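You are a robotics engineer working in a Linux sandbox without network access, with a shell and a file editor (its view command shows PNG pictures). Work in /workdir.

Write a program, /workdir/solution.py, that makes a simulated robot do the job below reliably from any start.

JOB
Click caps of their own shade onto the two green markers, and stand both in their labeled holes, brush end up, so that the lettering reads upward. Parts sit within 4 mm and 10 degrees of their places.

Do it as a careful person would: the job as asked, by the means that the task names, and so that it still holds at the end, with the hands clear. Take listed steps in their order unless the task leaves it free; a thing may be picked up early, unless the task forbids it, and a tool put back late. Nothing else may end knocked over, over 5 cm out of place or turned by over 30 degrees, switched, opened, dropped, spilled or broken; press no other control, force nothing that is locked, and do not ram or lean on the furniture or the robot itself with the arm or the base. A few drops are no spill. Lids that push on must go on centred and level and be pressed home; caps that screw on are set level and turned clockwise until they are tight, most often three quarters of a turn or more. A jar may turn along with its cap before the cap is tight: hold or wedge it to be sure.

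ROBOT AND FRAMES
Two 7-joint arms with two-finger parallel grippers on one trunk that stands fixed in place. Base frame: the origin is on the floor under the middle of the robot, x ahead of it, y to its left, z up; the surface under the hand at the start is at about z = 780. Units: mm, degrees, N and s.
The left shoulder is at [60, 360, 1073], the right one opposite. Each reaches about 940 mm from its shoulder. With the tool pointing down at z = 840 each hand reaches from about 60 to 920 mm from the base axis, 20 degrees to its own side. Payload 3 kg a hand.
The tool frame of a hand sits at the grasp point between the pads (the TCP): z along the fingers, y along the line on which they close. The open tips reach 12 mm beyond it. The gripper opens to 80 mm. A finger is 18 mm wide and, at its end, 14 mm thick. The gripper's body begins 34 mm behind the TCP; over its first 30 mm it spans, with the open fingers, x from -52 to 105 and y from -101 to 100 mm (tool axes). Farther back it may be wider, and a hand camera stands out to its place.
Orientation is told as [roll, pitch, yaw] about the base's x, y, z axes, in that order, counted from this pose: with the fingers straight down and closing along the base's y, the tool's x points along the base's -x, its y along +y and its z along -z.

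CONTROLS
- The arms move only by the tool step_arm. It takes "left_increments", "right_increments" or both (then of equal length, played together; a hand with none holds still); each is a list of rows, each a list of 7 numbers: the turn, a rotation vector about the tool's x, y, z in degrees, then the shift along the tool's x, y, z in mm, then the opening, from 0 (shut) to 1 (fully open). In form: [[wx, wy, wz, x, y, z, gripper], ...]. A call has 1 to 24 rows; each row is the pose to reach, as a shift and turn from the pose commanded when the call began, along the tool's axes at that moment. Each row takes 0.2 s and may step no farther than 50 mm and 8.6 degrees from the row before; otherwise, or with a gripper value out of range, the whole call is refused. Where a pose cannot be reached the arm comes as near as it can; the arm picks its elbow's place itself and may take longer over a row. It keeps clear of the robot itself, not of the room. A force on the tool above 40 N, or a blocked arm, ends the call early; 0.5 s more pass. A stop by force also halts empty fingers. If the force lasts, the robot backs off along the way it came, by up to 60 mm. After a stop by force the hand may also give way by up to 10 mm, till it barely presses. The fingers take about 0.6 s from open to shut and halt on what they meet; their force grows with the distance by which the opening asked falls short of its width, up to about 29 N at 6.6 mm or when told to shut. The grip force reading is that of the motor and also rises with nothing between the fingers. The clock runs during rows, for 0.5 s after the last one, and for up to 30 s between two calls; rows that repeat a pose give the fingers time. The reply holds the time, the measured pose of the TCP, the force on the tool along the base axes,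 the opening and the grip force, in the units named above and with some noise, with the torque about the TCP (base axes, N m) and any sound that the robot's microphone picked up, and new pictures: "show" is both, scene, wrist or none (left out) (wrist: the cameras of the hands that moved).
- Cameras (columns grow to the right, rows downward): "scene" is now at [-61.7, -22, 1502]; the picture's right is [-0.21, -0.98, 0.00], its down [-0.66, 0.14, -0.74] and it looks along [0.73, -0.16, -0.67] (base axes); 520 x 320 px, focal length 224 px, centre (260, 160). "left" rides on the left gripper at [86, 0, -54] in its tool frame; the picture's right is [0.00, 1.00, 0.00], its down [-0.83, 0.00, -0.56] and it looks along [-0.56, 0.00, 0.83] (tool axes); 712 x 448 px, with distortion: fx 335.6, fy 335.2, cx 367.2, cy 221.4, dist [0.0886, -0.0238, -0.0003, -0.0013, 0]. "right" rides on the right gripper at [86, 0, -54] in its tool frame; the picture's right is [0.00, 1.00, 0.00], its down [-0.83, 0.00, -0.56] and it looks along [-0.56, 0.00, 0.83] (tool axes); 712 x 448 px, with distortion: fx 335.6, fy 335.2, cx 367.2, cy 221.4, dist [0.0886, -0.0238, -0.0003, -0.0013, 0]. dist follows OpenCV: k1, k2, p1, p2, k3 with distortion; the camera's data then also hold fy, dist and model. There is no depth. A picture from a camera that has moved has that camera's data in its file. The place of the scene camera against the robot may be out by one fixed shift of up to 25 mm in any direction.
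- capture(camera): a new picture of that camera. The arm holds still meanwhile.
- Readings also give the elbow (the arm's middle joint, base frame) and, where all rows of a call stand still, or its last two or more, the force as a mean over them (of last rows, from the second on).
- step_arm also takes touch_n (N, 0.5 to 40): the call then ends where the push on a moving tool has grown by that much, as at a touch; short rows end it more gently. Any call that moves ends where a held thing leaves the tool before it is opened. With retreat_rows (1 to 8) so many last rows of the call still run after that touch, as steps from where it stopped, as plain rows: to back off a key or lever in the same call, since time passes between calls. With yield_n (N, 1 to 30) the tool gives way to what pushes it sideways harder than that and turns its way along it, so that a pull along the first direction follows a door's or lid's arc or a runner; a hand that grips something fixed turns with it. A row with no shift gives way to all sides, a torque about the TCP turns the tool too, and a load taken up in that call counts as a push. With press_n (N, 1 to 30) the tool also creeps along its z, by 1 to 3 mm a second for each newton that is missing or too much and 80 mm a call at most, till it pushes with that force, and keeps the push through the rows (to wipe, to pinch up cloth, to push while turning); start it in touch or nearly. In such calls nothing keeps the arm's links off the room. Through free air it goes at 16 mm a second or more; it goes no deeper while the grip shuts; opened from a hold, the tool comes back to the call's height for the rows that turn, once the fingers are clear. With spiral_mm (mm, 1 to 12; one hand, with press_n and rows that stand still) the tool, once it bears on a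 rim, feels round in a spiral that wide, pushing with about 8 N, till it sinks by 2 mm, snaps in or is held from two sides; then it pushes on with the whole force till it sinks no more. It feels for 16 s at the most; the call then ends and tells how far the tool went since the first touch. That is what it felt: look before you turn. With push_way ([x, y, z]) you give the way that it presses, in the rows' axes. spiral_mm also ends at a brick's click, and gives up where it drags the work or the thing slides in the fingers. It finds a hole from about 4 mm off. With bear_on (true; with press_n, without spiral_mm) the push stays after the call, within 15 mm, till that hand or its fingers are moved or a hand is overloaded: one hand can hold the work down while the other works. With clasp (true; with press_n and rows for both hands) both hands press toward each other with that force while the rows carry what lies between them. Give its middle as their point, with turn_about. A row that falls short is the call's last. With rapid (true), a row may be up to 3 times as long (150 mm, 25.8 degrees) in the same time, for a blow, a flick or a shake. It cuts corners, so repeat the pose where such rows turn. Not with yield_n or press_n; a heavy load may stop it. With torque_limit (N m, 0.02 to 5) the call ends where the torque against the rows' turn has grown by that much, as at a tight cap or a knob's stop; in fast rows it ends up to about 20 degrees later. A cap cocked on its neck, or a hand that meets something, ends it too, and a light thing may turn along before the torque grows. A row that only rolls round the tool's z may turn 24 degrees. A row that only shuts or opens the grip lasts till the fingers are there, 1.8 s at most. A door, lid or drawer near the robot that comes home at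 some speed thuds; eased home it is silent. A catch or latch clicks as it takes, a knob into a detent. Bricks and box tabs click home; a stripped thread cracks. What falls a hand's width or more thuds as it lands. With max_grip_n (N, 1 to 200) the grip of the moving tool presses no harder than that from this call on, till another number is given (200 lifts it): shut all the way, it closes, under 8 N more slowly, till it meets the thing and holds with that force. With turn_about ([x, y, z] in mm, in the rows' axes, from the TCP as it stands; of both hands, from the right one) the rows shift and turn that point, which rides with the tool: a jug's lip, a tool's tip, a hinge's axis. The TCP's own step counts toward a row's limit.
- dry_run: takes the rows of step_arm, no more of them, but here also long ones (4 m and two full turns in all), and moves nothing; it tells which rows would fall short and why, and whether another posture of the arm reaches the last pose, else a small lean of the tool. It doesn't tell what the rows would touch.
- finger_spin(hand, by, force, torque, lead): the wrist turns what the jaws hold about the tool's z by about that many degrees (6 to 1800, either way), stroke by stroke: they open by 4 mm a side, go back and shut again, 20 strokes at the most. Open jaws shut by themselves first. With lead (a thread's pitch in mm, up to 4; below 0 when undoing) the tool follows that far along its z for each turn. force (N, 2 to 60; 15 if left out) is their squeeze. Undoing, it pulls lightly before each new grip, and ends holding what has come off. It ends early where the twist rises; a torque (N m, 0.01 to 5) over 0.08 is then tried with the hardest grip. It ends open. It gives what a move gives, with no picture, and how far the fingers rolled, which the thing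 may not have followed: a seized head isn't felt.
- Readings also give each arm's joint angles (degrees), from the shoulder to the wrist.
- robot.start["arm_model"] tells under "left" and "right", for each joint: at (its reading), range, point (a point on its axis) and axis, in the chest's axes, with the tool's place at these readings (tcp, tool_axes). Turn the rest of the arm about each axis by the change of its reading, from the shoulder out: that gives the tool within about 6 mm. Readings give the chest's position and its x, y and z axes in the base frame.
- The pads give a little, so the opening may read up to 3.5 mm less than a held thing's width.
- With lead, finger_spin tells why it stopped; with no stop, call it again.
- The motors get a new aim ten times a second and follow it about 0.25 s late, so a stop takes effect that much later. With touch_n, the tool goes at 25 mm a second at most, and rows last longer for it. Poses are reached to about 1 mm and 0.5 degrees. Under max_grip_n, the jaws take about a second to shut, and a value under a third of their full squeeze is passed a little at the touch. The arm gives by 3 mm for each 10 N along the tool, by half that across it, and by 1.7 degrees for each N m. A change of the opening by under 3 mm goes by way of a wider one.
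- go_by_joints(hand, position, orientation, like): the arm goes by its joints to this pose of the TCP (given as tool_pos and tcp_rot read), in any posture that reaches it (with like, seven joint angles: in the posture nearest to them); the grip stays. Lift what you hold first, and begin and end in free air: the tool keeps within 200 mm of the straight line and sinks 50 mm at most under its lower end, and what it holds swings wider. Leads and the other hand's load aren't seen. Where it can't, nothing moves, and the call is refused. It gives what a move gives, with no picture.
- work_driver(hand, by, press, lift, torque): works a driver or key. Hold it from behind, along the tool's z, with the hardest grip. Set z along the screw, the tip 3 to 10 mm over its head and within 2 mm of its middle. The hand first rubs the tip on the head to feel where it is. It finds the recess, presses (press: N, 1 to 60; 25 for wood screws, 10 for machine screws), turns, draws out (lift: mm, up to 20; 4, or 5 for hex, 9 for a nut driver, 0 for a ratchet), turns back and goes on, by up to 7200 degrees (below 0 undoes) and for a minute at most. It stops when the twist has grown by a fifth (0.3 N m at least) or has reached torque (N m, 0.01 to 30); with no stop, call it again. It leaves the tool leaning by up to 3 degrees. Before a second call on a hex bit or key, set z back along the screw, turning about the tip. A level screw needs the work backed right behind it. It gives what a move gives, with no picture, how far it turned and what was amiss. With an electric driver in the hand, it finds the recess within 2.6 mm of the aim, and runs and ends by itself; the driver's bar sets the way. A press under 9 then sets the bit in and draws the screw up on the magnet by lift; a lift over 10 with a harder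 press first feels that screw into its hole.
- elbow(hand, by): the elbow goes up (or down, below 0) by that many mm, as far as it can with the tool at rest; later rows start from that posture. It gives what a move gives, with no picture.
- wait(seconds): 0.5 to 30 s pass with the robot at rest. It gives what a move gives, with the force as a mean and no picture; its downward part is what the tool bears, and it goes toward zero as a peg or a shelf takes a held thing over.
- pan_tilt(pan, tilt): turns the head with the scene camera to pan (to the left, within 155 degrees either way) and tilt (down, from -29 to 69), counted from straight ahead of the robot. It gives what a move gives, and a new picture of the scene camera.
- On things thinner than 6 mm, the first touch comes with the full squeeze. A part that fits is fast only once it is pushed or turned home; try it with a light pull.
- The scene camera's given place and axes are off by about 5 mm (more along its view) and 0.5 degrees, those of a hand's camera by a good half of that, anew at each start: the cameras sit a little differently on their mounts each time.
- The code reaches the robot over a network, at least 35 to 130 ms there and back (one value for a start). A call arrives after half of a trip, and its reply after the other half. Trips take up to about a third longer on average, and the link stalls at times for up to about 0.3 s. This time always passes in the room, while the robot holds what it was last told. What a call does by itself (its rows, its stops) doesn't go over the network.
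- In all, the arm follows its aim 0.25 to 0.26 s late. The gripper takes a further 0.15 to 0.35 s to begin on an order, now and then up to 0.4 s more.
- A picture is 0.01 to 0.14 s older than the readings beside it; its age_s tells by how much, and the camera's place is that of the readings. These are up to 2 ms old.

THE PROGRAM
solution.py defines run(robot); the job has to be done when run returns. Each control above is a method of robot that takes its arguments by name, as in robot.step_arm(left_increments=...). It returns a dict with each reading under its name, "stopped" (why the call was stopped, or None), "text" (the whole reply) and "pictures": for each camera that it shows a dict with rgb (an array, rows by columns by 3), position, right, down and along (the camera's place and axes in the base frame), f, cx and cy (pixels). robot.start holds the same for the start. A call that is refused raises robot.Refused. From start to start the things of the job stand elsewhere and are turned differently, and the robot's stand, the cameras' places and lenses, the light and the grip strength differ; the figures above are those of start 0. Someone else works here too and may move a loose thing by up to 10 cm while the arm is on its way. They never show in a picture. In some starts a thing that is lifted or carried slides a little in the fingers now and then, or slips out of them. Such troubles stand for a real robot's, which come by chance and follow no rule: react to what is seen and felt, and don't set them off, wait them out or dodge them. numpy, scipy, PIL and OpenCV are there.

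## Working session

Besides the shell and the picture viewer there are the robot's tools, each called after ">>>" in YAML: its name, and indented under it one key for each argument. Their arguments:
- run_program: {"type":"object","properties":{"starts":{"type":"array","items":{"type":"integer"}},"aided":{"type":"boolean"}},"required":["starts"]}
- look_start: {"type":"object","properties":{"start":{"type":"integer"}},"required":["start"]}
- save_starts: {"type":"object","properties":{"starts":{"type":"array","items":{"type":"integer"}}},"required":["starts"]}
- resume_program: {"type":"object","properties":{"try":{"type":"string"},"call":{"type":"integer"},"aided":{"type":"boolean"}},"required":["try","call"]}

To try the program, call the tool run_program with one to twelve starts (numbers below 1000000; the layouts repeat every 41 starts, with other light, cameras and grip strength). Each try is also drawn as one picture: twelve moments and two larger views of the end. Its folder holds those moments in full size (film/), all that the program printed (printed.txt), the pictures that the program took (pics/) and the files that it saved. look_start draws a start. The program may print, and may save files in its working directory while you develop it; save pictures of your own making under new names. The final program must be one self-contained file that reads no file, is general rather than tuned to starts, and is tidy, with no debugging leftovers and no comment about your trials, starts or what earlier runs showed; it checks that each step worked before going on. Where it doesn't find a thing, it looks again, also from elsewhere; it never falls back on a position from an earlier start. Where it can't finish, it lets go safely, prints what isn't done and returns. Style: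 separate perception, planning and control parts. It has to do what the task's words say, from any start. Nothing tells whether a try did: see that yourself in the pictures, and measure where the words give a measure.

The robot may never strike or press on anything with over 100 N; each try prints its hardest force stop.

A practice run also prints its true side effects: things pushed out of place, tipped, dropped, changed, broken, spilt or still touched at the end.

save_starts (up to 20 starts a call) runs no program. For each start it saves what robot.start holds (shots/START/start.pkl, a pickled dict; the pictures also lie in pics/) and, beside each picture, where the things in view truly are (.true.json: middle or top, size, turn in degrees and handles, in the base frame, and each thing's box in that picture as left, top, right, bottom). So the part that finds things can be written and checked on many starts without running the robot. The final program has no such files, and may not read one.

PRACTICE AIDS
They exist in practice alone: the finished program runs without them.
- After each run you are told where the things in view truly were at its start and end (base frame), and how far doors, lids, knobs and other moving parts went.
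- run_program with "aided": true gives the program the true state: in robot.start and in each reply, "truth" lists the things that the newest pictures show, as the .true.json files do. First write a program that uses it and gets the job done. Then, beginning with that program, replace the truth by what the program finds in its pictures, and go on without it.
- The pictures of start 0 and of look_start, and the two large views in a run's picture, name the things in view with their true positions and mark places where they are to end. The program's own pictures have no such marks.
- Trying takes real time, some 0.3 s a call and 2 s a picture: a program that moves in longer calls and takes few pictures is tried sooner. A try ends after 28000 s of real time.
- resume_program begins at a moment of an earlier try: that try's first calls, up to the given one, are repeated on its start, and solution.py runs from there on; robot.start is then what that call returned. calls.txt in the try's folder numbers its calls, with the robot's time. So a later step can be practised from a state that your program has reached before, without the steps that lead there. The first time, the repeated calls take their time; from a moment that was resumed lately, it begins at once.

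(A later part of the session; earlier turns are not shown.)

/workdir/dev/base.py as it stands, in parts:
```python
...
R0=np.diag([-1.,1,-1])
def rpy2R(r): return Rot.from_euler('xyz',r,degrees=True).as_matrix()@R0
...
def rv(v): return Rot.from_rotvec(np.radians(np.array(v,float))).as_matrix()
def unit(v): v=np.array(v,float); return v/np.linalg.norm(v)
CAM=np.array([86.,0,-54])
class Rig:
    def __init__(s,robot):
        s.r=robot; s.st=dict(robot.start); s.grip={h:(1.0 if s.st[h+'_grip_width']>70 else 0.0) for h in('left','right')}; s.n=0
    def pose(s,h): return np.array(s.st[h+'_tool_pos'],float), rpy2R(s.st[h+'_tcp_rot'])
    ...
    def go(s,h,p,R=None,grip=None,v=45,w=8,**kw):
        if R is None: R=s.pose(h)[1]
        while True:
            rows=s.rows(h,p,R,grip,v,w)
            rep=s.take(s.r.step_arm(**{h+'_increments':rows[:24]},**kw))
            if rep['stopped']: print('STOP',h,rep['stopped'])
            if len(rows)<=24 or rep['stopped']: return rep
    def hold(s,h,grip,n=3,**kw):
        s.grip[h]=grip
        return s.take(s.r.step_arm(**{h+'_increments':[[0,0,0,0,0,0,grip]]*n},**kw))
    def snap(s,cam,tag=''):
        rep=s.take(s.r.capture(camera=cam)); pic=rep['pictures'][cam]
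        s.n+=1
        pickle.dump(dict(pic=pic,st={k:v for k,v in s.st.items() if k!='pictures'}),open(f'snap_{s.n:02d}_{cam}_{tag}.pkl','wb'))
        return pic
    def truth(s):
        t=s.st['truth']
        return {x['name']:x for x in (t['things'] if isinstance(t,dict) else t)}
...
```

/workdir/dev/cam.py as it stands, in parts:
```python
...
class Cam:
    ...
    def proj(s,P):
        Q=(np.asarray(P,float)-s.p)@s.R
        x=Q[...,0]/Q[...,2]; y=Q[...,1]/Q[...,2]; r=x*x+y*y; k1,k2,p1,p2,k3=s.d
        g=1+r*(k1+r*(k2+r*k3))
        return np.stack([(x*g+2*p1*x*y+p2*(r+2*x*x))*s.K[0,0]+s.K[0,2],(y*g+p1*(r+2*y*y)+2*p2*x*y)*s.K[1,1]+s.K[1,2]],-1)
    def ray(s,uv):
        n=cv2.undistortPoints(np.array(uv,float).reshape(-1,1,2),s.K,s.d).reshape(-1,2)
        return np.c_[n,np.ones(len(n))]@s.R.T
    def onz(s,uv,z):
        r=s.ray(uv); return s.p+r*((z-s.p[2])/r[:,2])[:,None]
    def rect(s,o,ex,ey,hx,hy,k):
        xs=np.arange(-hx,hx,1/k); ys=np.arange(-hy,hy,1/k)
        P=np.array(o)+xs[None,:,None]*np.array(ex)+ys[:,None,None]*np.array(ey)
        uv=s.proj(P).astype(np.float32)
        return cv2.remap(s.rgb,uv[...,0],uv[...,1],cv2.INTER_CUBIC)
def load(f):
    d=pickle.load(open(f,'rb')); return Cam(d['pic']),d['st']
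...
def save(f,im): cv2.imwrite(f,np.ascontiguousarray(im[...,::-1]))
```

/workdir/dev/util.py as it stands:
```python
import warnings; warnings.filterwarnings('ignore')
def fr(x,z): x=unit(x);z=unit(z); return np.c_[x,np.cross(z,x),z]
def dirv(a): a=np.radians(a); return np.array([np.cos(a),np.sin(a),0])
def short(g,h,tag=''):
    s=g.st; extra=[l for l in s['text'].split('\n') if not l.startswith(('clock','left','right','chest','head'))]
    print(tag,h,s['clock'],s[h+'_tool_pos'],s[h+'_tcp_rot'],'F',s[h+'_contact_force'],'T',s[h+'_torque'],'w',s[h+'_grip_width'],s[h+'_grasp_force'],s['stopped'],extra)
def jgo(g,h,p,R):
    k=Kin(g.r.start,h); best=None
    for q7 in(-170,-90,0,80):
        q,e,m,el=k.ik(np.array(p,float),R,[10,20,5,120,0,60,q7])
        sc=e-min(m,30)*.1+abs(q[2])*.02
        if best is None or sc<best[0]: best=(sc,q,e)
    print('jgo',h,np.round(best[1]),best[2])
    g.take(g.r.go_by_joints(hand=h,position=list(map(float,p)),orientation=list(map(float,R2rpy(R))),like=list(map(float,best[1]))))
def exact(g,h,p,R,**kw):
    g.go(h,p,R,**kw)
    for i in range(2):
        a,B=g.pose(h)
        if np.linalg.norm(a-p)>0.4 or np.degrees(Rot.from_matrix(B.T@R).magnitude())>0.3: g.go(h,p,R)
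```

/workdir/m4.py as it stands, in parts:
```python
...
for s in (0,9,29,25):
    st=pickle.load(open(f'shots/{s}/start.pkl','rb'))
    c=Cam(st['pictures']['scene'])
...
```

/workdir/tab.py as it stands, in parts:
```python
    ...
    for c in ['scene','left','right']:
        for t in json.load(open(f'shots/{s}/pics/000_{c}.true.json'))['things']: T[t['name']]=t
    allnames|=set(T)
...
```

View /workdir/v/a.png

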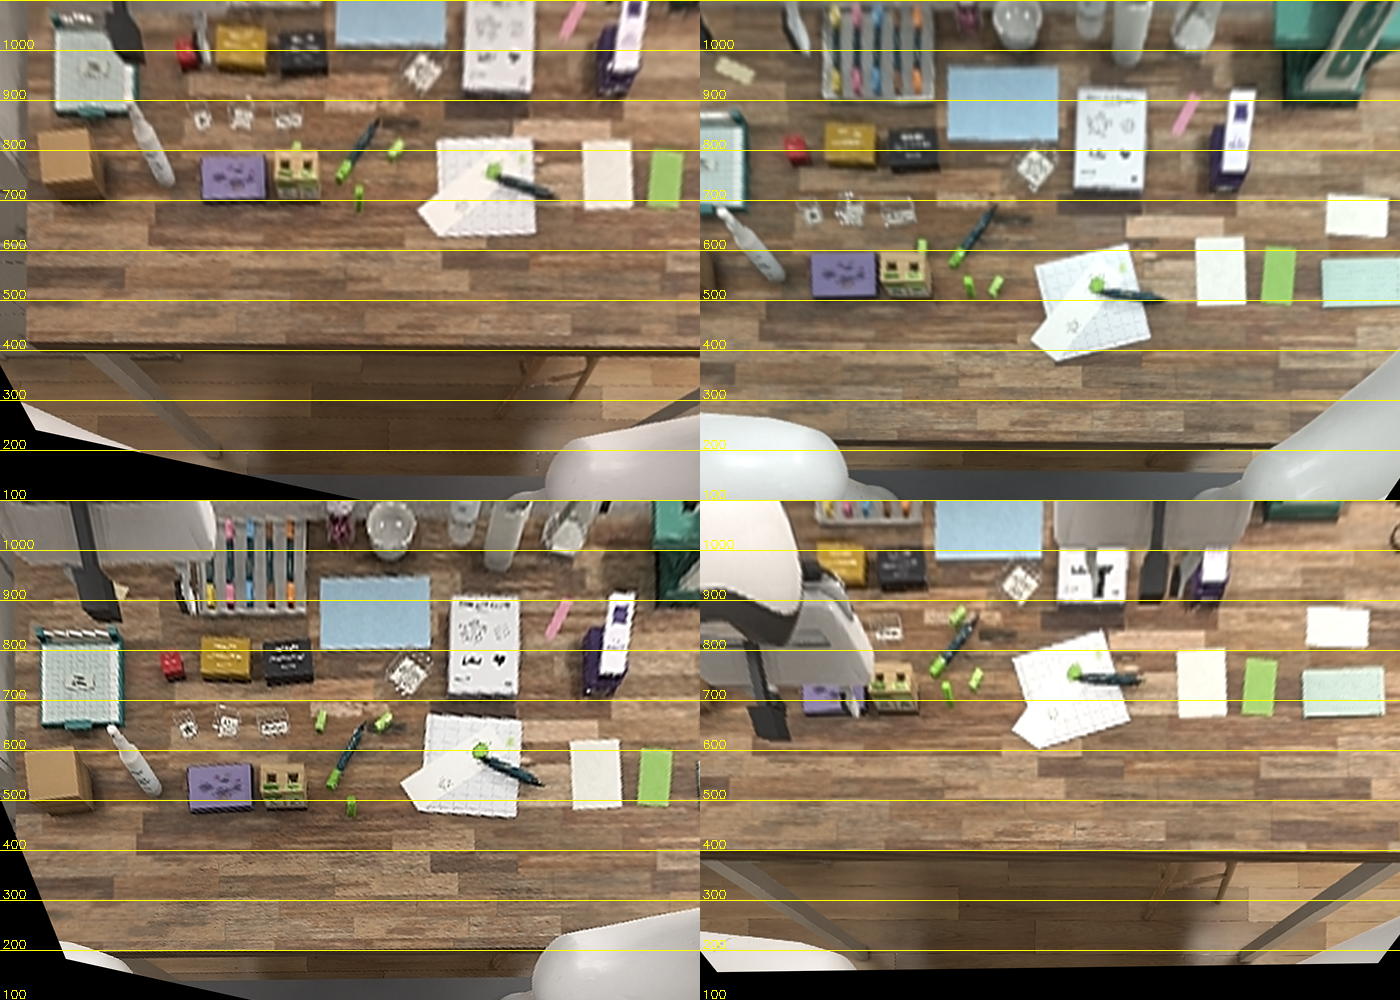

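View /workdir/v/b.png

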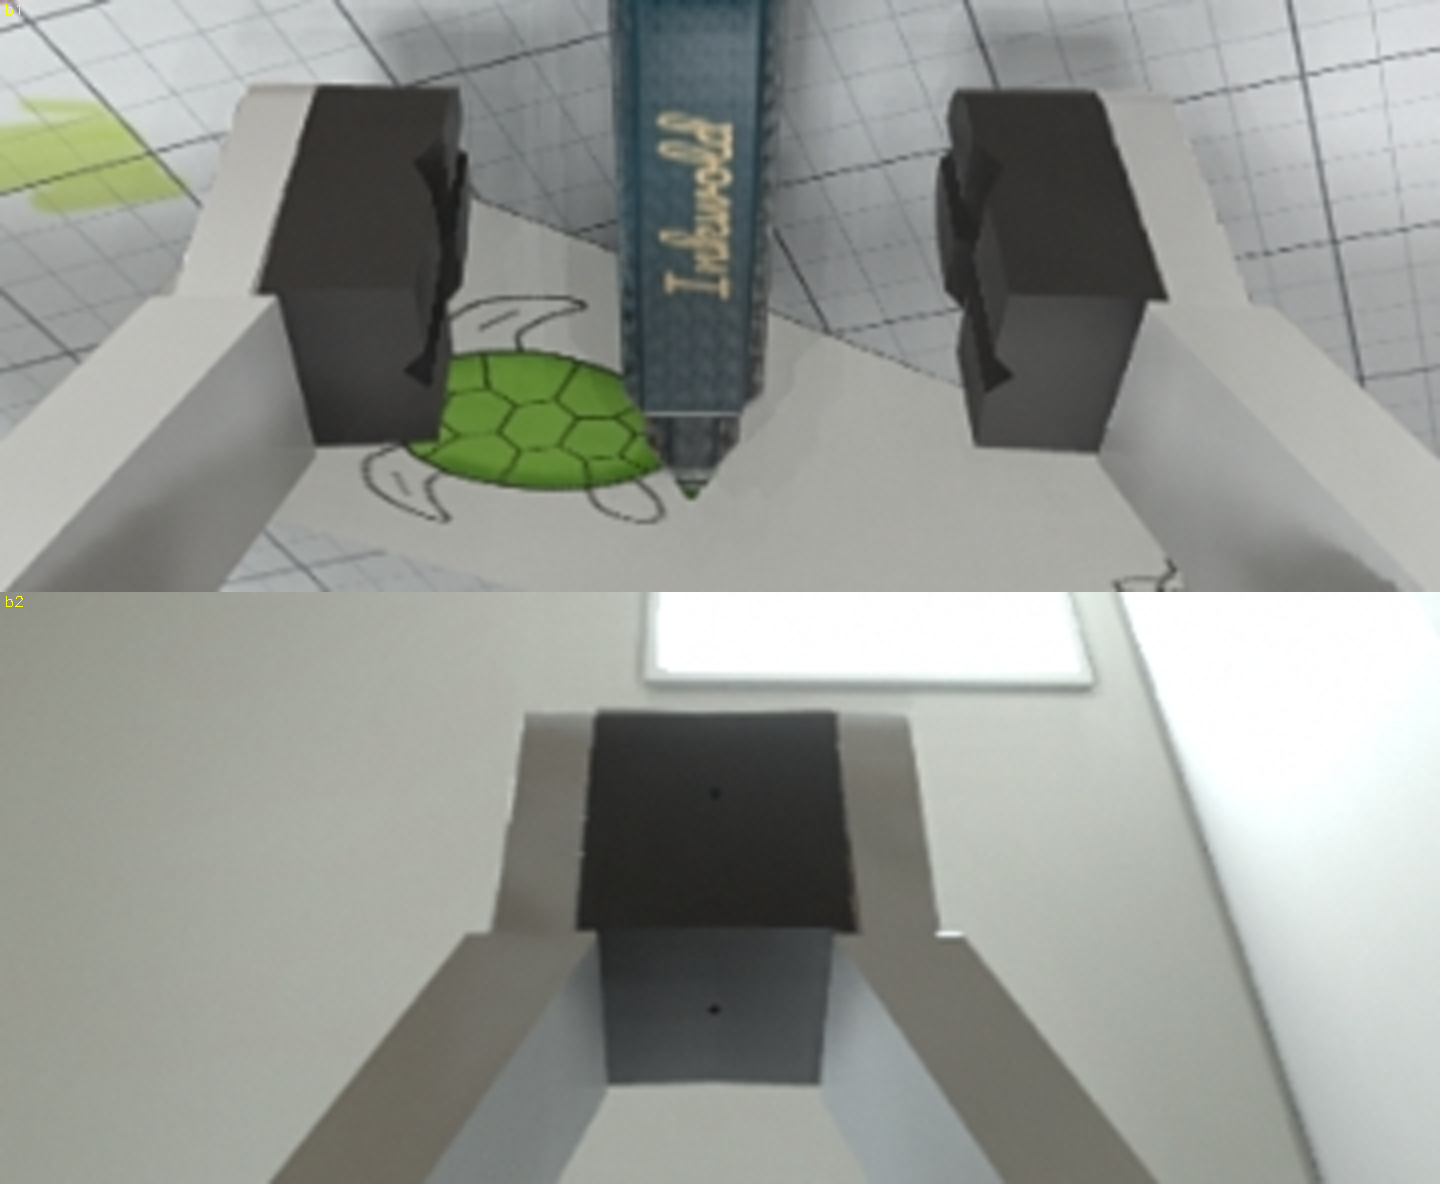

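```bash
cd /workdir; cat > dev/e6.py <<'E'
def run(robot):
    g=Rig(robot); T=g.truth()
    st=np.array(T['wooden marker stand']['centre'])
    for h,sg in(('left',1),('right',-1)):
        tg=np.array([st[0]+30,st[1]-20 if sg>0 else st[1]-370,780])
        for k,(roll,pitch,yaw,d,grip) in enumerate([(0,0,0,260,1),(0,25,0,240,1),(0,-15,0,300,.7),(25,10,0,260,.7),(-25,10,0,260,.4),(0,10,50*sg,260,.4),(0,10,-45*sg,250,.2),(0,10,-90*sg,260,.2),(15,0,-120*sg,260,0),(0,20,-40*sg,200,0),(0,0,0,330,1)]):
            R=rpy2R([roll,pitch,yaw]); p=tg-d*(R@unit([-0.56,0,0.83]))-R@CAM
            g.go(h,p,R,grip=grip); g.hold(h,grip,3); g.snap(h,'cal')
        g.go(h,[450,300*sg,1050],R0)
    jgo(g,'right',[500,-150,1050],fr([-1,0,0],[0,1,0])); 
    jgo(g,'left',[480,150,1020],R0); g.snap('right','side')
E
cat dev/base.py dev/kin.py dev/util.py dev/e6.py > solution.py
```

```text
(no output)
```

>>> run_program:
  starts: [3,6,7]
  aided: true

```text
start 3: the program ran to its end; ended at 78 s after 71 calls; force stops 0; side effects: none; picture: runs/009_start3/film.png
truly, at the start (base frame, mm): light green marker middle [518.0, -229.0, 790.0], turned 140.0 degrees; dark green marker middle [668.0, 89.0, 786.0], turned -124.0 degrees; light green brush tip cap middle [690.0, -9.0, 787.0], turned 28.0 degrees; light green fine tip cap middle [739.0, 128.0, 787.0], turned 39.0 degrees; dark green brush tip cap middle [541.0, 103.0, 797.0], turned -88.0 degrees; wooden marker stand middle [560.0, 212.0, 803.0], turned -90.0 degrees; spray button middle [580.0, 475.0, 892.0], slid to -0.0 (shut 0.0, open 6.0); stamp scrubber middle [575.0, 340.0, 786.0], turned -88.0 degrees; thanks stamp middle [695.0, 235.0, 789.0], turned -82.0 degrees; dark green fine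 tip cap middle [604.0, 132.0, 787.0], turned 56.0 degrees; flower stamp middle [700.0, 325.0, 789.0], turned -100.0 degrees; grid paper pad middle [564.0, -152.0, 782.0], turned -110.0 degrees; turtle card strip middle [570.0, -119.0, 784.0]; stamp cleaner spray middle [580.0, 475.0, 830.0], turned -90.0 degrees; star stamp middle [695.0, 405.0, 789.0], turned -70.0 degrees; black ink pad lid middle [815.0, 205.0, 794.0], turned -86.0 degrees
truly, at the end (base frame, mm): light green marker middle [518.0, -229.0, 790.0], turned 140.0 degrees; dark green marker middle [668.0, 89.0, 786.0], turned -124.0 degrees; light green brush tip cap middle [690.0, -9.0, 787.0], turned 28.0 degrees; light green fine tip cap middle [739.0, 128.0, 787.0], turned 39.0 degrees; dark green brush tip cap middle [541.0, 103.0, 797.0], turned -88.0 degrees; wooden marker stand middle [560.0, 212.0, 803.0], turned -90.0 degrees; dark green fine tip cap middle [604.0, 132.0, 787.0], turned 56.0 degrees; grid paper pad middle [564.0, -152.0, 782.0], turned -110.0 degrees; turtle card strip middle [570.0, -119.0, 784.0]; stamp scrubber middle [575.0, 340.0, 786.0], turned -88.0 degrees; thanks stamp middle [695.0, 235.0, 789.0], turned -82.0 degrees; spray button middle [580.0, 475.0, 892.0], slid to -0.0 (shut 0.0, open 6.0); flower stamp middle [700.0, 325.0, 789.0], turned -100.0 degrees; white card panel middle [598.0, -395.0, 780.0]; stamp cleaner spray middle [580.0, 475.0, 830.0], turned -90.0 degrees; star stamp middle [695.0, 405.0, 789.0], turned -70.0 degrees
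truly, parts that move: spray button slides from 0 (shut) to 6 (open) mm: -0 at the start, -0 to -0 on the way, -0 at the end; turtle stamp case lid turns from 0 (shut) to 178 (open) degrees: -0 at the start, -0 to -0 on the way, -0 at the end; square punch lever turns from 0 (shut) to 20 (open) degrees: -0 at the start, -0 to -0 on the way, -0 at the end; square punch ram slides from 0 (shut) to 8 (open) mm: -0 at the start, -0 to -0 on the way, -0 at the end
jgo right [ -1.   3.   1. 142.  90.  90. -54.] 6.75149609271947e-13
jgo left [ 13. -10.  13. 138.   3.  52.  24.] 2.2214324399264938e-13

start 6: the program ran to its end; ended at 79 s after 71 calls; force stops 0; side effects: none; picture: runs/009_start6/film.png
truly, at the start (base frame, mm): light green marker middle [503.0, -214.0, 790.0], turned 143.0 degrees; dark green marker middle [616.0, 91.0, 786.0], turned -122.0 degrees; light green brush tip cap middle [662.0, 16.0, 787.0], turned 31.0 degrees; light green fine tip cap middle [539.0, 47.0, 787.0], turned 79.0 degrees; dark green brush tip cap middle [488.0, 100.0, 797.0], turned -86.0 degrees; spray button middle [530.0, 475.0, 892.0], slid to -0.0 (shut 0.0, open 6.0); grid paper pad middle [544.0, -134.0, 782.0], turned -107.0 degrees; turtle card strip middle [548.0, -101.0, 784.0]; wooden marker stand middle [510.0, 212.0, 803.0], turned -90.0 degrees; stamp scrubber middle [525.0, 340.0, 786.0], turned -88.0 degrees; white card panel middle [548.0, -395.0, 780.0]; stamp cleaner spray middle [530.0, 475.0, 830.0], turned -90.0 degrees; flower stamp middle [650.0, 325.0, 789.0], turned -100.0 degrees; thanks stamp middle [645.0, 235.0, 789.0], turned -82.0 degrees; dark green fine tip cap middle [551.0, 131.0, 787.0], turned 58.0 degrees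; star stamp middle [645.0, 405.0, 789.0], turned -70.0 degrees
truly, at the end (base frame, mm): light green marker middle [503.0, -214.0, 790.0], turned 143.0 degrees; dark green marker middle [616.0, 91.0, 786.0], turned -122.0 degrees; light green brush tip cap middle [662.0, 16.0, 787.0], turned 31.0 degrees; light green fine tip cap middle [539.0, 47.0, 787.0], turned 79.0 degrees; dark green brush tip cap middle [488.0, 100.0, 797.0], turned -86.0 degrees; wooden marker stand middle [510.0, 212.0, 803.0], turned -90.0 degrees; dark green fine tip cap middle [551.0, 131.0, 787.0], turned 58.0 degrees; grid paper pad middle [544.0, -134.0, 782.0], turned -107.0 degrees; turtle card strip middle [548.0, -101.0, 784.0]; thanks stamp middle [645.0, 235.0, 789.0], turned -82.0 degrees; stamp scrubber middle [525.0, 340.0, 786.0], turned -88.0 degrees; flower stamp middle [650.0, 325.0, 789.0], turned -100.0 degrees; spray button middle [530.0, 475.0, 892.0], slid to -0.0 (shut 0.0, open 6.0); black ink pad lid middle [765.0, 205.0, 794.0], turned -86.0 degrees; white card panel middle [548.0, -395.0, 780.0]; black ink pad middle [765.0, 205.0, 787.0], turned -86.0 degrees
truly, parts that move: spray button slides from 0 (shut) to 6 (open) mm: -0 at the start, -0 to -0 on the way, -0 at the end; square punch lever turns from 0 (shut) to 20 (open) degrees: -0 at the start, -0 to -0 on the way, -0 at the end; turtle stamp case lid turns from 0 (shut) to 178 (open) degrees: -0 at the start, -0 to -0 on the way, -0 at the end; square punch ram slides from 0 (shut) to 8 (open) mm: -0 at the start, -0 to -0 on the way, -0 at the end
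jgo right [ -1.   3.   1. 142.  90.  90. -54.] 4.1845469406834163e-13
jgo left [ 13. -10.  13. 138.   3.  52.  24.] 4.359050260158084e-13

start 7: the program ran to its end; ended at 79 s after 71 calls; force stops 0; side effects: none; picture: runs/009_start7/film.png
truly, at the start (base frame, mm): light green marker middle [580.0, -223.0, 790.0], turned 153.0 degrees; dark green marker middle [671.0, 78.0, 786.0], turned -126.0 degrees; light green brush tip cap middle [698.0, 31.0, 787.0], turned 41.0 degrees; light green fine tip cap middle [742.0, 128.0, 787.0], turned 28.0 degrees; dark green brush tip cap middle [545.0, 95.0, 797.0], turned -90.0 degrees; spray button middle [580.0, 475.0, 892.0], slid to -0.0 (shut 0.0, open 6.0); wooden marker stand middle [560.0, 212.0, 803.0], turned -90.0 degrees; grid paper pad middle [608.0, -137.0, 782.0], turned -97.0 degrees; stamp scrubber middle [575.0, 340.0, 786.0], turned -88.0 degrees; turtle card strip middle [606.0, -103.0, 784.0]; stamp cleaner spray middle [580.0, 475.0, 830.0], turned -90.0 degrees; flower stamp middle [700.0, 325.0, 789.0], turned -100.0 degrees; thanks stamp middle [695.0, 235.0, 789.0], turned -82.0 degrees; dark green fine tip cap middle [609.0, 122.0, 787.0], turned 54.0 degrees; star stamp middle [695.0, 405.0, 789.0], turned -70.0 degrees; white card panel middle [598.0, -395.0, 780.0]
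truly, at the end (base frame, mm): light green marker middle [580.0, -223.0, 790.0], turned 153.0 degrees; dark green marker middle [671.0, 78.0, 786.0], turned -126.0 degrees; light green brush tip cap middle [698.0, 31.0, 787.0], turned 41.0 degrees; light green fine tip cap middle [742.0, 128.0, 787.0], turned 28.0 degrees; dark green brush tip cap middle [545.0, 95.0, 797.0], turned -90.0 degrees; wooden marker stand middle [560.0, 212.0, 803.0], turned -90.0 degrees; dark green fine tip cap middle [609.0, 122.0, 787.0], turned 54.0 degrees; grid paper pad middle [608.0, -137.0, 782.0], turned -97.0 degrees; turtle card strip middle [606.0, -103.0, 784.0]; stamp scrubber middle [575.0, 340.0, 786.0], turned -88.0 degrees; thanks stamp middle [695.0, 235.0, 789.0], turned -82.0 degrees; spray button middle [580.0, 475.0, 892.0], slid to -0.0 (shut 0.0, open 6.0); flower stamp middle [700.0, 325.0, 789.0], turned -100.0 degrees; white card panel middle [598.0, -395.0, 780.0]; stamp cleaner spray middle [580.0, 475.0, 830.0], turned -90.0 degrees; star stamp middle [695.0, 405.0, 789.0], turned -70.0 degrees
truly, parts that move: spray button slides from 0 (shut) to 6 (open) mm: -0 at the start, -0 to -0 on the way, -0 at the end; turtle stamp case lid turns from 0 (shut) to 178 (open) degrees: -0 at the start, -0 to -0 on the way, -0 at the end; square punch ram slides from 0 (shut) to 8 (open) mm: -0 at the start, -0 to -0 on the way, -0 at the end; square punch lever turns from 0 (shut) to 20 (open) degrees: -0 at the start, -0 to -0 on the way, -0 at the end
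jgo right [ -1.   3.   1. 142.  90.  90. -54.] 4.2681378248862616e-13
jgo left [ 13. -10.  13. 138.   3.  52.  24.] 2.5476634995286287e-13
```

```bash
cd /workdir; cat > ba.py <<'E'
import sys; sys.path.insert(0,'dev')
from cam import *
from base import *
import glob
from scipy.optimize import least_squares
np.set_printoptions(precision=2,suppress=True,linewidth=200)
sift=cv2.SIFT_create(3000,contrastThreshold=0.02)
res={}
for run in sys.argv[1:]:
  for h in('left','right'):
    L=[load(f) for f in sorted(glob.glob(f'{run}/snap*{h}_cal.pkl'))]
    F=[]
    for c,st in L:
        m=np.ones((448,712),np.uint8); m[315:]=0
        F.append(sift.detectAndCompute(cv2.cvtColor(c.rgb,cv2.COLOR_RGB2GRAY),m))
    M=[]
    for i in range(len(L)):
        for j in range(i):
            mm=[a for a,b in cv2.BFMatcher().knnMatch(F[i][1],F[j][1],k=2) if a.distance<.7*b.distance]
            if len(mm)<8: continue
            a=np.array([F[i][0][m.queryIdx].pt for m in mm])-.25;b=np.array([F[j][0][m.trainIdx].pt for m in mm])-.25
            ok=np.linalg.norm(L[i][0].onz(a,781)-L[j][0].onz(b,781),axis=1)<25
            if ok.sum()>4: M.append((i,j,L[i][0].ray(a[ok])@L[i][0].R,L[j][0].ray(b[ok])@L[j][0].R))
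    TP=[(np.array(st[h+'_tool_pos']),rpy2R(st[h+'_tcp_rot'])) for c,st in L]
    tm=np.mean([R.T@(c.p-p) for (c,_),(p,R) in zip(L,TP)],0); Rm=Rot.from_matrix([R.T@c.R for (c,_),(p,R) in zip(L,TP)]).mean().as_matrix()
    for mode in('cam','tool'):
        base=[(c.p,c.R) for c,_ in L] if mode=='cam' else [(p+R@tm,R@Rm) for p,R in TP]
        def f(x):
            Q=rv(x[3:6]); P=[(p+R@x[:3],R@Q) for p,R in base]; out=[]
            for i,j,a,b in M:
                ra=a@P[i][1].T; rb=b@P[j][1].T; n=np.cross(ra,rb); n/=np.linalg.norm(n,axis=1)[:,None]
                out.append(n@(P[i][0]-P[j][0]))
            return np.concatenate(out)
        r=least_squares(f,np.zeros(6),loss='cauchy',f_scale=.4)
        print(run,h,mode,'shift(tool)',Rm@r.x[:3],'rot',r.x[3:],'med',np.median(np.abs(r.fun)).round(3),len(r.fun),'tm',tm)
        res[run,h,mode]=(r.x,tm,Rm)
    print('   spread',np.std([R.T@(c.p-p) for (c,_),(p,R) in zip(L,TP)],0))
pickle.dump(res,open('ba.pkl','wb'))
E
python3 ba.py runs/009_start3 runs/009_start6 runs/009_start7; cp $(ls runs/009_start3/pics/*right.png | tail -1) v/a.png
```

```text
runs/009_start3 left cam shift(tool) [-2.44  1.13  1.57] rot [-0.05 -0.06 -0.62] med 0.166 9717 tm [ 86.31   0.27 -53.95]
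runs/009_start3 left tool shift(tool) [-2.02  1.31  1.68] rot [-0.13 -0.15 -0.41] med 0.189 9717 tm [ 86.31   0.27 -53.95]
   spread [0.18 0.31 0.16]
runs/009_start3 right cam shift(tool) [-2.11  1.44 -0.84] rot [-0.16  0.21  0.28] med 0.177 5244 tm [ 86.47  -0.01 -54.77]
runs/009_start3 right tool shift(tool) [-2.66  1.99  0.64] rot [-0.19  0.12  0.29] med 0.224 5244 tm [ 86.47  -0.01 -54.77]
   spread [0.27 0.3  0.2 ]
runs/009_start6 left cam shift(tool) [-7.55  1.15  6.4 ] rot [-0.01  0.03  0.02] med 0.157 9165 tm [ 85.9   -0.3  -53.91]
runs/009_start6 left tool shift(tool) [-7.1   1.7   6.57] rot [-0.12 -0.04  0.29] med 0.188 9165 tm [ 85.9   -0.3  -53.91]
   spread [0.3  0.36 0.2 ]
runs/009_start6 right cam shift(tool) [1.8  0.7  0.75] rot [-0.34  0.2   0.05] med 0.194 7951 tm [ 86.11   0.2  -55.09]
runs/009_start6 right tool shift(tool) [1.8  0.44 1.82] rot [-0.3   0.21  0.11] med 0.204 7951 tm [ 86.11   0.2  -55.09]
   spread [0.31 0.44 0.16]
runs/009_start7 left cam shift(tool) [-4.05 -2.39  3.41] rot [ 0.01  0.17 -0.15] med 0.168 8943 tm [ 86.08   0.43 -53.93]
runs/009_start7 left tool shift(tool) [-3.2  -2.96  2.25] rot [-0.08  0.23 -0.14] med 0.165 8943 tm [ 86.08   0.43 -53.93]
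   spread [0.38 0.17 0.16]
runs/009_start7 right cam shift(tool) [ 4.9  -0.7  -4.07] rot [-0.19  0.34  0.18] med 0.184 6065 tm [ 86.59   0.19 -54.96]
runs/009_start7 right tool shift(tool) [ 5.39 -1.07 -4.14] rot [-0.26  0.38  0.23] med 0.202 6065 tm [ 86.59   0.19 -54.96]
   spread [0.34 0.29 0.21]
```

View /workdir/v/a.png

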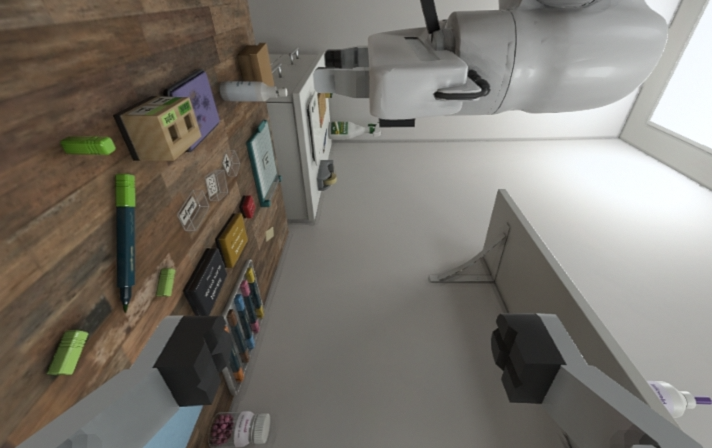

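```bash
cd /workdir; cat > fing.py <<'E'
import sys; sys.path.insert(0,'dev')
from cam import *
from base import *
import glob
from scipy.optimize import least_squares
from scipy.ndimage import map_coordinates, gaussian_filter1d
np.set_printoptions(precision=2,suppress=True,linewidth=200)
res=pickle.load(open('ba.pkl','rb'))
def model(m,w):
    a,b,zt,zr,xf,xb,slope=m; P=[];N=[]
    for s in(-1,1):
        for z in np.linspace(-3,9,10): P.append([xf,s*(w/2+a+slope*z),z]); N.append([0,s,0])
        for y in np.linspace(2.5,6,5): P.append([xf,s*(w/2+y),zt]); N.append([0,0,1])
        for y in np.linspace(1.5,5,5): P.append([xb,s*(w/2+y),zr]); N.append([-1,0,0])
        for x in np.linspace(-6,6,8): P.append([x,s*(w/2+b),zr]); N.append([0,s,0])
    T=np.tile(np.array([[0,0,1]]*10+[[0,1,0]]*10+[[1,0,0]]*8,float),(2,1))
    return np.array(P),np.array(N,float),T
def edges(c,P,N,T,reach):
    uv=c.proj(P); t=c.proj(P+.1*T)-uv; n=np.c_[t[:,1],-t[:,0]]; n/=np.linalg.norm(n,axis=1)[:,None]
    n*=np.sign(((c.proj(P+.1*N)-uv)*n).sum(1))[:,None]
    s=np.arange(-reach-3,reach+3.01,.25); Q=uv[:,None]+s[None,:,None]*n[:,None]
    g=c.rgb.astype(float).mean(2); pr=map_coordinates(g,[Q[...,1],Q[...,0]],order=1,mode='nearest')
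    d=gaussian_filter1d(pr,3,axis=1,order=1)/(gaussian_filter1d(pr,3,axis=1)+20)**(1 if reach>2 else 0); d[:,:12]=-1;d[:,-12:]=-1
    k=d.argmax(1); return uv+s[k][:,None]*n,n
D=[]
for (run,h,mode),(x,tm,Rm) in res.items():
    if mode!='cam': continue
    for f in sorted(glob.glob(f'{run}/snap*{h}_cal.pkl')):
        c,st=load(f); c.p=tm+Rm@x[:3]; c.R=Rm@rv(x[3:6]); D.append((run,h,c,st[h+'_grip_width']))
m=np.array([7.7,6.7,12,-6,9,-9,0.])
keys=sorted({d[:2] for d in D}); off=np.zeros((len(keys),3))
for reach in(10,5,2,2):
    obs=[edges(c,*model(m,w),reach) for _,_,c,w in D]
    def f(x):
        out=[];mm=x[:7].copy(); o=x[7:].reshape(-1,3)
        for (run,h,c,w),(q,n) in zip(D,obs): out.append(((c.proj(model(mm,w)[0]-o[keys.index((run,h))])-q)*n).sum(1))
        return np.r_[np.concatenate(out),o.ravel()*2,(x[4]-9)*10]
    r=least_squares(f,np.r_[m,off.ravel()*0],loss='soft_l1',f_scale=.5); m=r.x[:7]; off=r.x[7:].reshape(-1,3)
    print(m,np.median(np.abs(r.fun)))
print(keys);print(off)
R=r.fun[:len(D)*56].reshape(len(D),2,28)
for w in (80,56,32,16,0):
    k=[i for i,d in enumerate(D) if abs(d[3]-w)<3]; print(w,[np.median(R[k][:,:,a:b]).round(2) for a,b in((0,10),(10,15),(15,20),(20,28))])
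ims=[]
for i in (0,4,8,22,26,55):
    run,h,c,w=D[i]; im=cv2.resize(c.rgb,None,fx=2,fy=2)
    for u in c.proj(model(m,w)[0]-off[keys.index((run,h))]): cv2.circle(im,tuple(int(round(v*2+.5)) for v in u),1,(255,0,0),-1)
    ims.append(im[620:,240:1240][:, :])
save('v/a.png',np.vstack(ims[:4]))
E
python3 fing.py
```

```text
[ 8.97  7.63  8.68 -6.51  9.04 -7.49 -0.02] 0.36427705616139505
[ 8.97  7.62  8.73 -6.43  9.05 -7.46 -0.02] 0.31113312995928366
[ 9.01  7.72  8.87 -6.19  9.15 -7.78 -0.02] 0.3012665455491555
[ 9.08  7.8   9.02 -6.06  9.1  -7.88 -0.02] 0.3478777848589238
[('runs/009_start3', 'left'), ('runs/009_start3', 'right'), ('runs/009_start6', 'left'), ('runs/009_start6', 'right'), ('runs/009_start7', 'left'), ('runs/009_start7', 'right')]
[[-0.38 -0.15  0.61]
 [-0.3   0.11  0.75]
 [-0.09  0.22 -0.31]
 [-0.11 -0.21  0.66]
 [-0.08 -0.25 -0.35]
 [-0.34 -0.34 -0.04]]
80 [np.float64(0.17), np.float64(-0.0), np.float64(0.01), np.float64(0.07)]
56 [np.float64(0.02), np.float64(0.1), np.float64(0.01), np.float64(0.03)]
32 [np.float64(-0.42), np.float64(-0.1), np.float64(0.02), np.float64(-0.13)]
16 [np.float64(-0.74), np.float64(0.11), np.float64(0.02), np.float64(-0.46)]
0 [np.float64(1.95), np.float64(-0.12), np.float64(0.02), np.float64(2.18)]
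```

View /workdir/v/a.png

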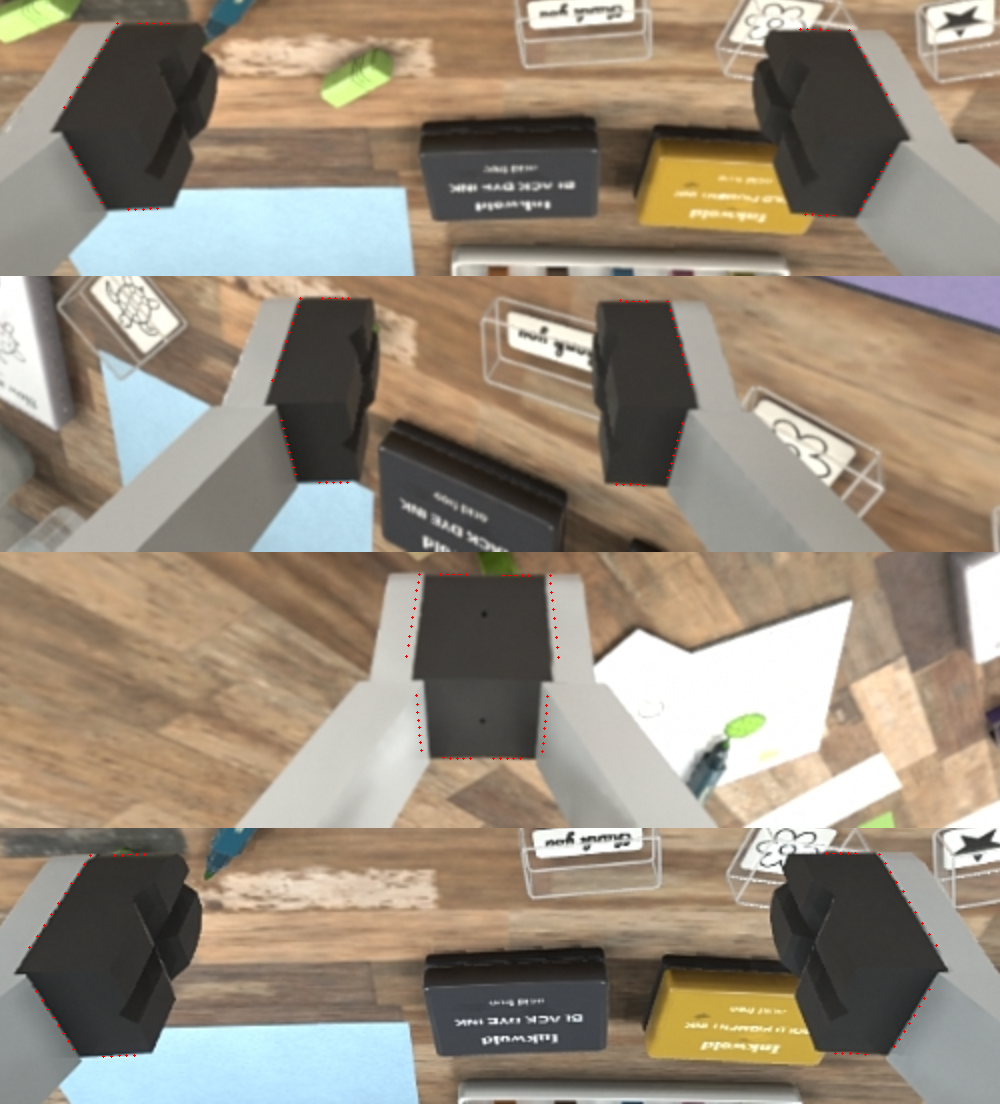

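```bash
cd /workdir; sed -i "s/; D.append((run,h,c,st\[h+'_grip_width'\]))/\n        if st[h+'_grip_width']>10: D.append((run,h,c,st[h+'_grip_width']))/; s/(80,56,32,16,0)/(80,56,32,16)/; s/(0,4,8,22,26,55)/(0,4,8,22)/; s/for reach in(10,5,2,2)/for reach in(10,5,2,2,2)/; s/(x\[4\]-9)\*10/(x[4]-9)*0.01/" fing.py; python3 fing.py
cat > m5.py <<'E'
import sys; sys.path.insert(0,'dev')
from cam import *
import json
tiles=[]
for s in range(40):
    st=pickle.load(open(f'shots/{s}/start.pkl','rb')); T={}
    for c in ['scene','left','right']:
        for t in json.load(open(f'shots/{s}/pics/000_{c}.true.json'))['things']: T[t['name']]=t
    o=np.array(T['wooden marker stand']['centre'])+[60,-90,-16]
    for h in ('left',):
        c=Cam(st['pictures'][h]); im=c.rect(o,[0,-1,0],[-1,0,0],140,112,0.62); cv2.putText(im,str(s),(2,12),0,.45,(255,255,0)); tiles.append(im)
save('v/a.png',np.vstack([np.hstack(tiles[i:i+8]) for i in range(0,40,8)]))
E
python3 m5.py
```

```text
[ 9.36  7.95  9.32 -6.1   8.54 -7.99 -0.02] 0.218557653392368
[ 9.35  7.95  9.31 -6.04  8.61 -7.95 -0.01] 0.18826147058037485
[ 9.46  8.04  9.68 -5.71  8.69 -8.   -0.01] 0.22466390019809718
[ 9.46  8.09  9.63 -5.66  8.68 -8.04 -0.01] 0.2541371381392098
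[ 9.46  8.11  9.61 -5.64  8.68 -8.04 -0.01] 0.2730326524032853
[('runs/009_start3', 'left'), ('runs/009_start3', 'right'), ('runs/009_start6', 'left'), ('runs/009_start6', 'right'), ('runs/009_start7', 'left'), ('runs/009_start7', 'right')]
[[-0.14 -0.16  0.6 ]
 [-0.1   0.16  0.64]
 [ 0.2   0.3  -0.26]
 [ 0.06 -0.31  0.52]
 [ 0.23 -0.33 -0.32]
 [ 0.02 -0.35  0.01]]
80 [np.float64(-0.1), np.float64(0.12), np.float64(0.05), np.float64(-0.18)]
56 [np.float64(0.11), np.float64(0.25), np.float64(0.05), np.float64(0.06)]
32 [np.float64(0.09), np.float64(0.0), np.float64(0.04), np.float64(0.05)]
16 [np.float64(-0.11), np.float64(0.21), np.float64(0.05), np.float64(-0.04)]
```

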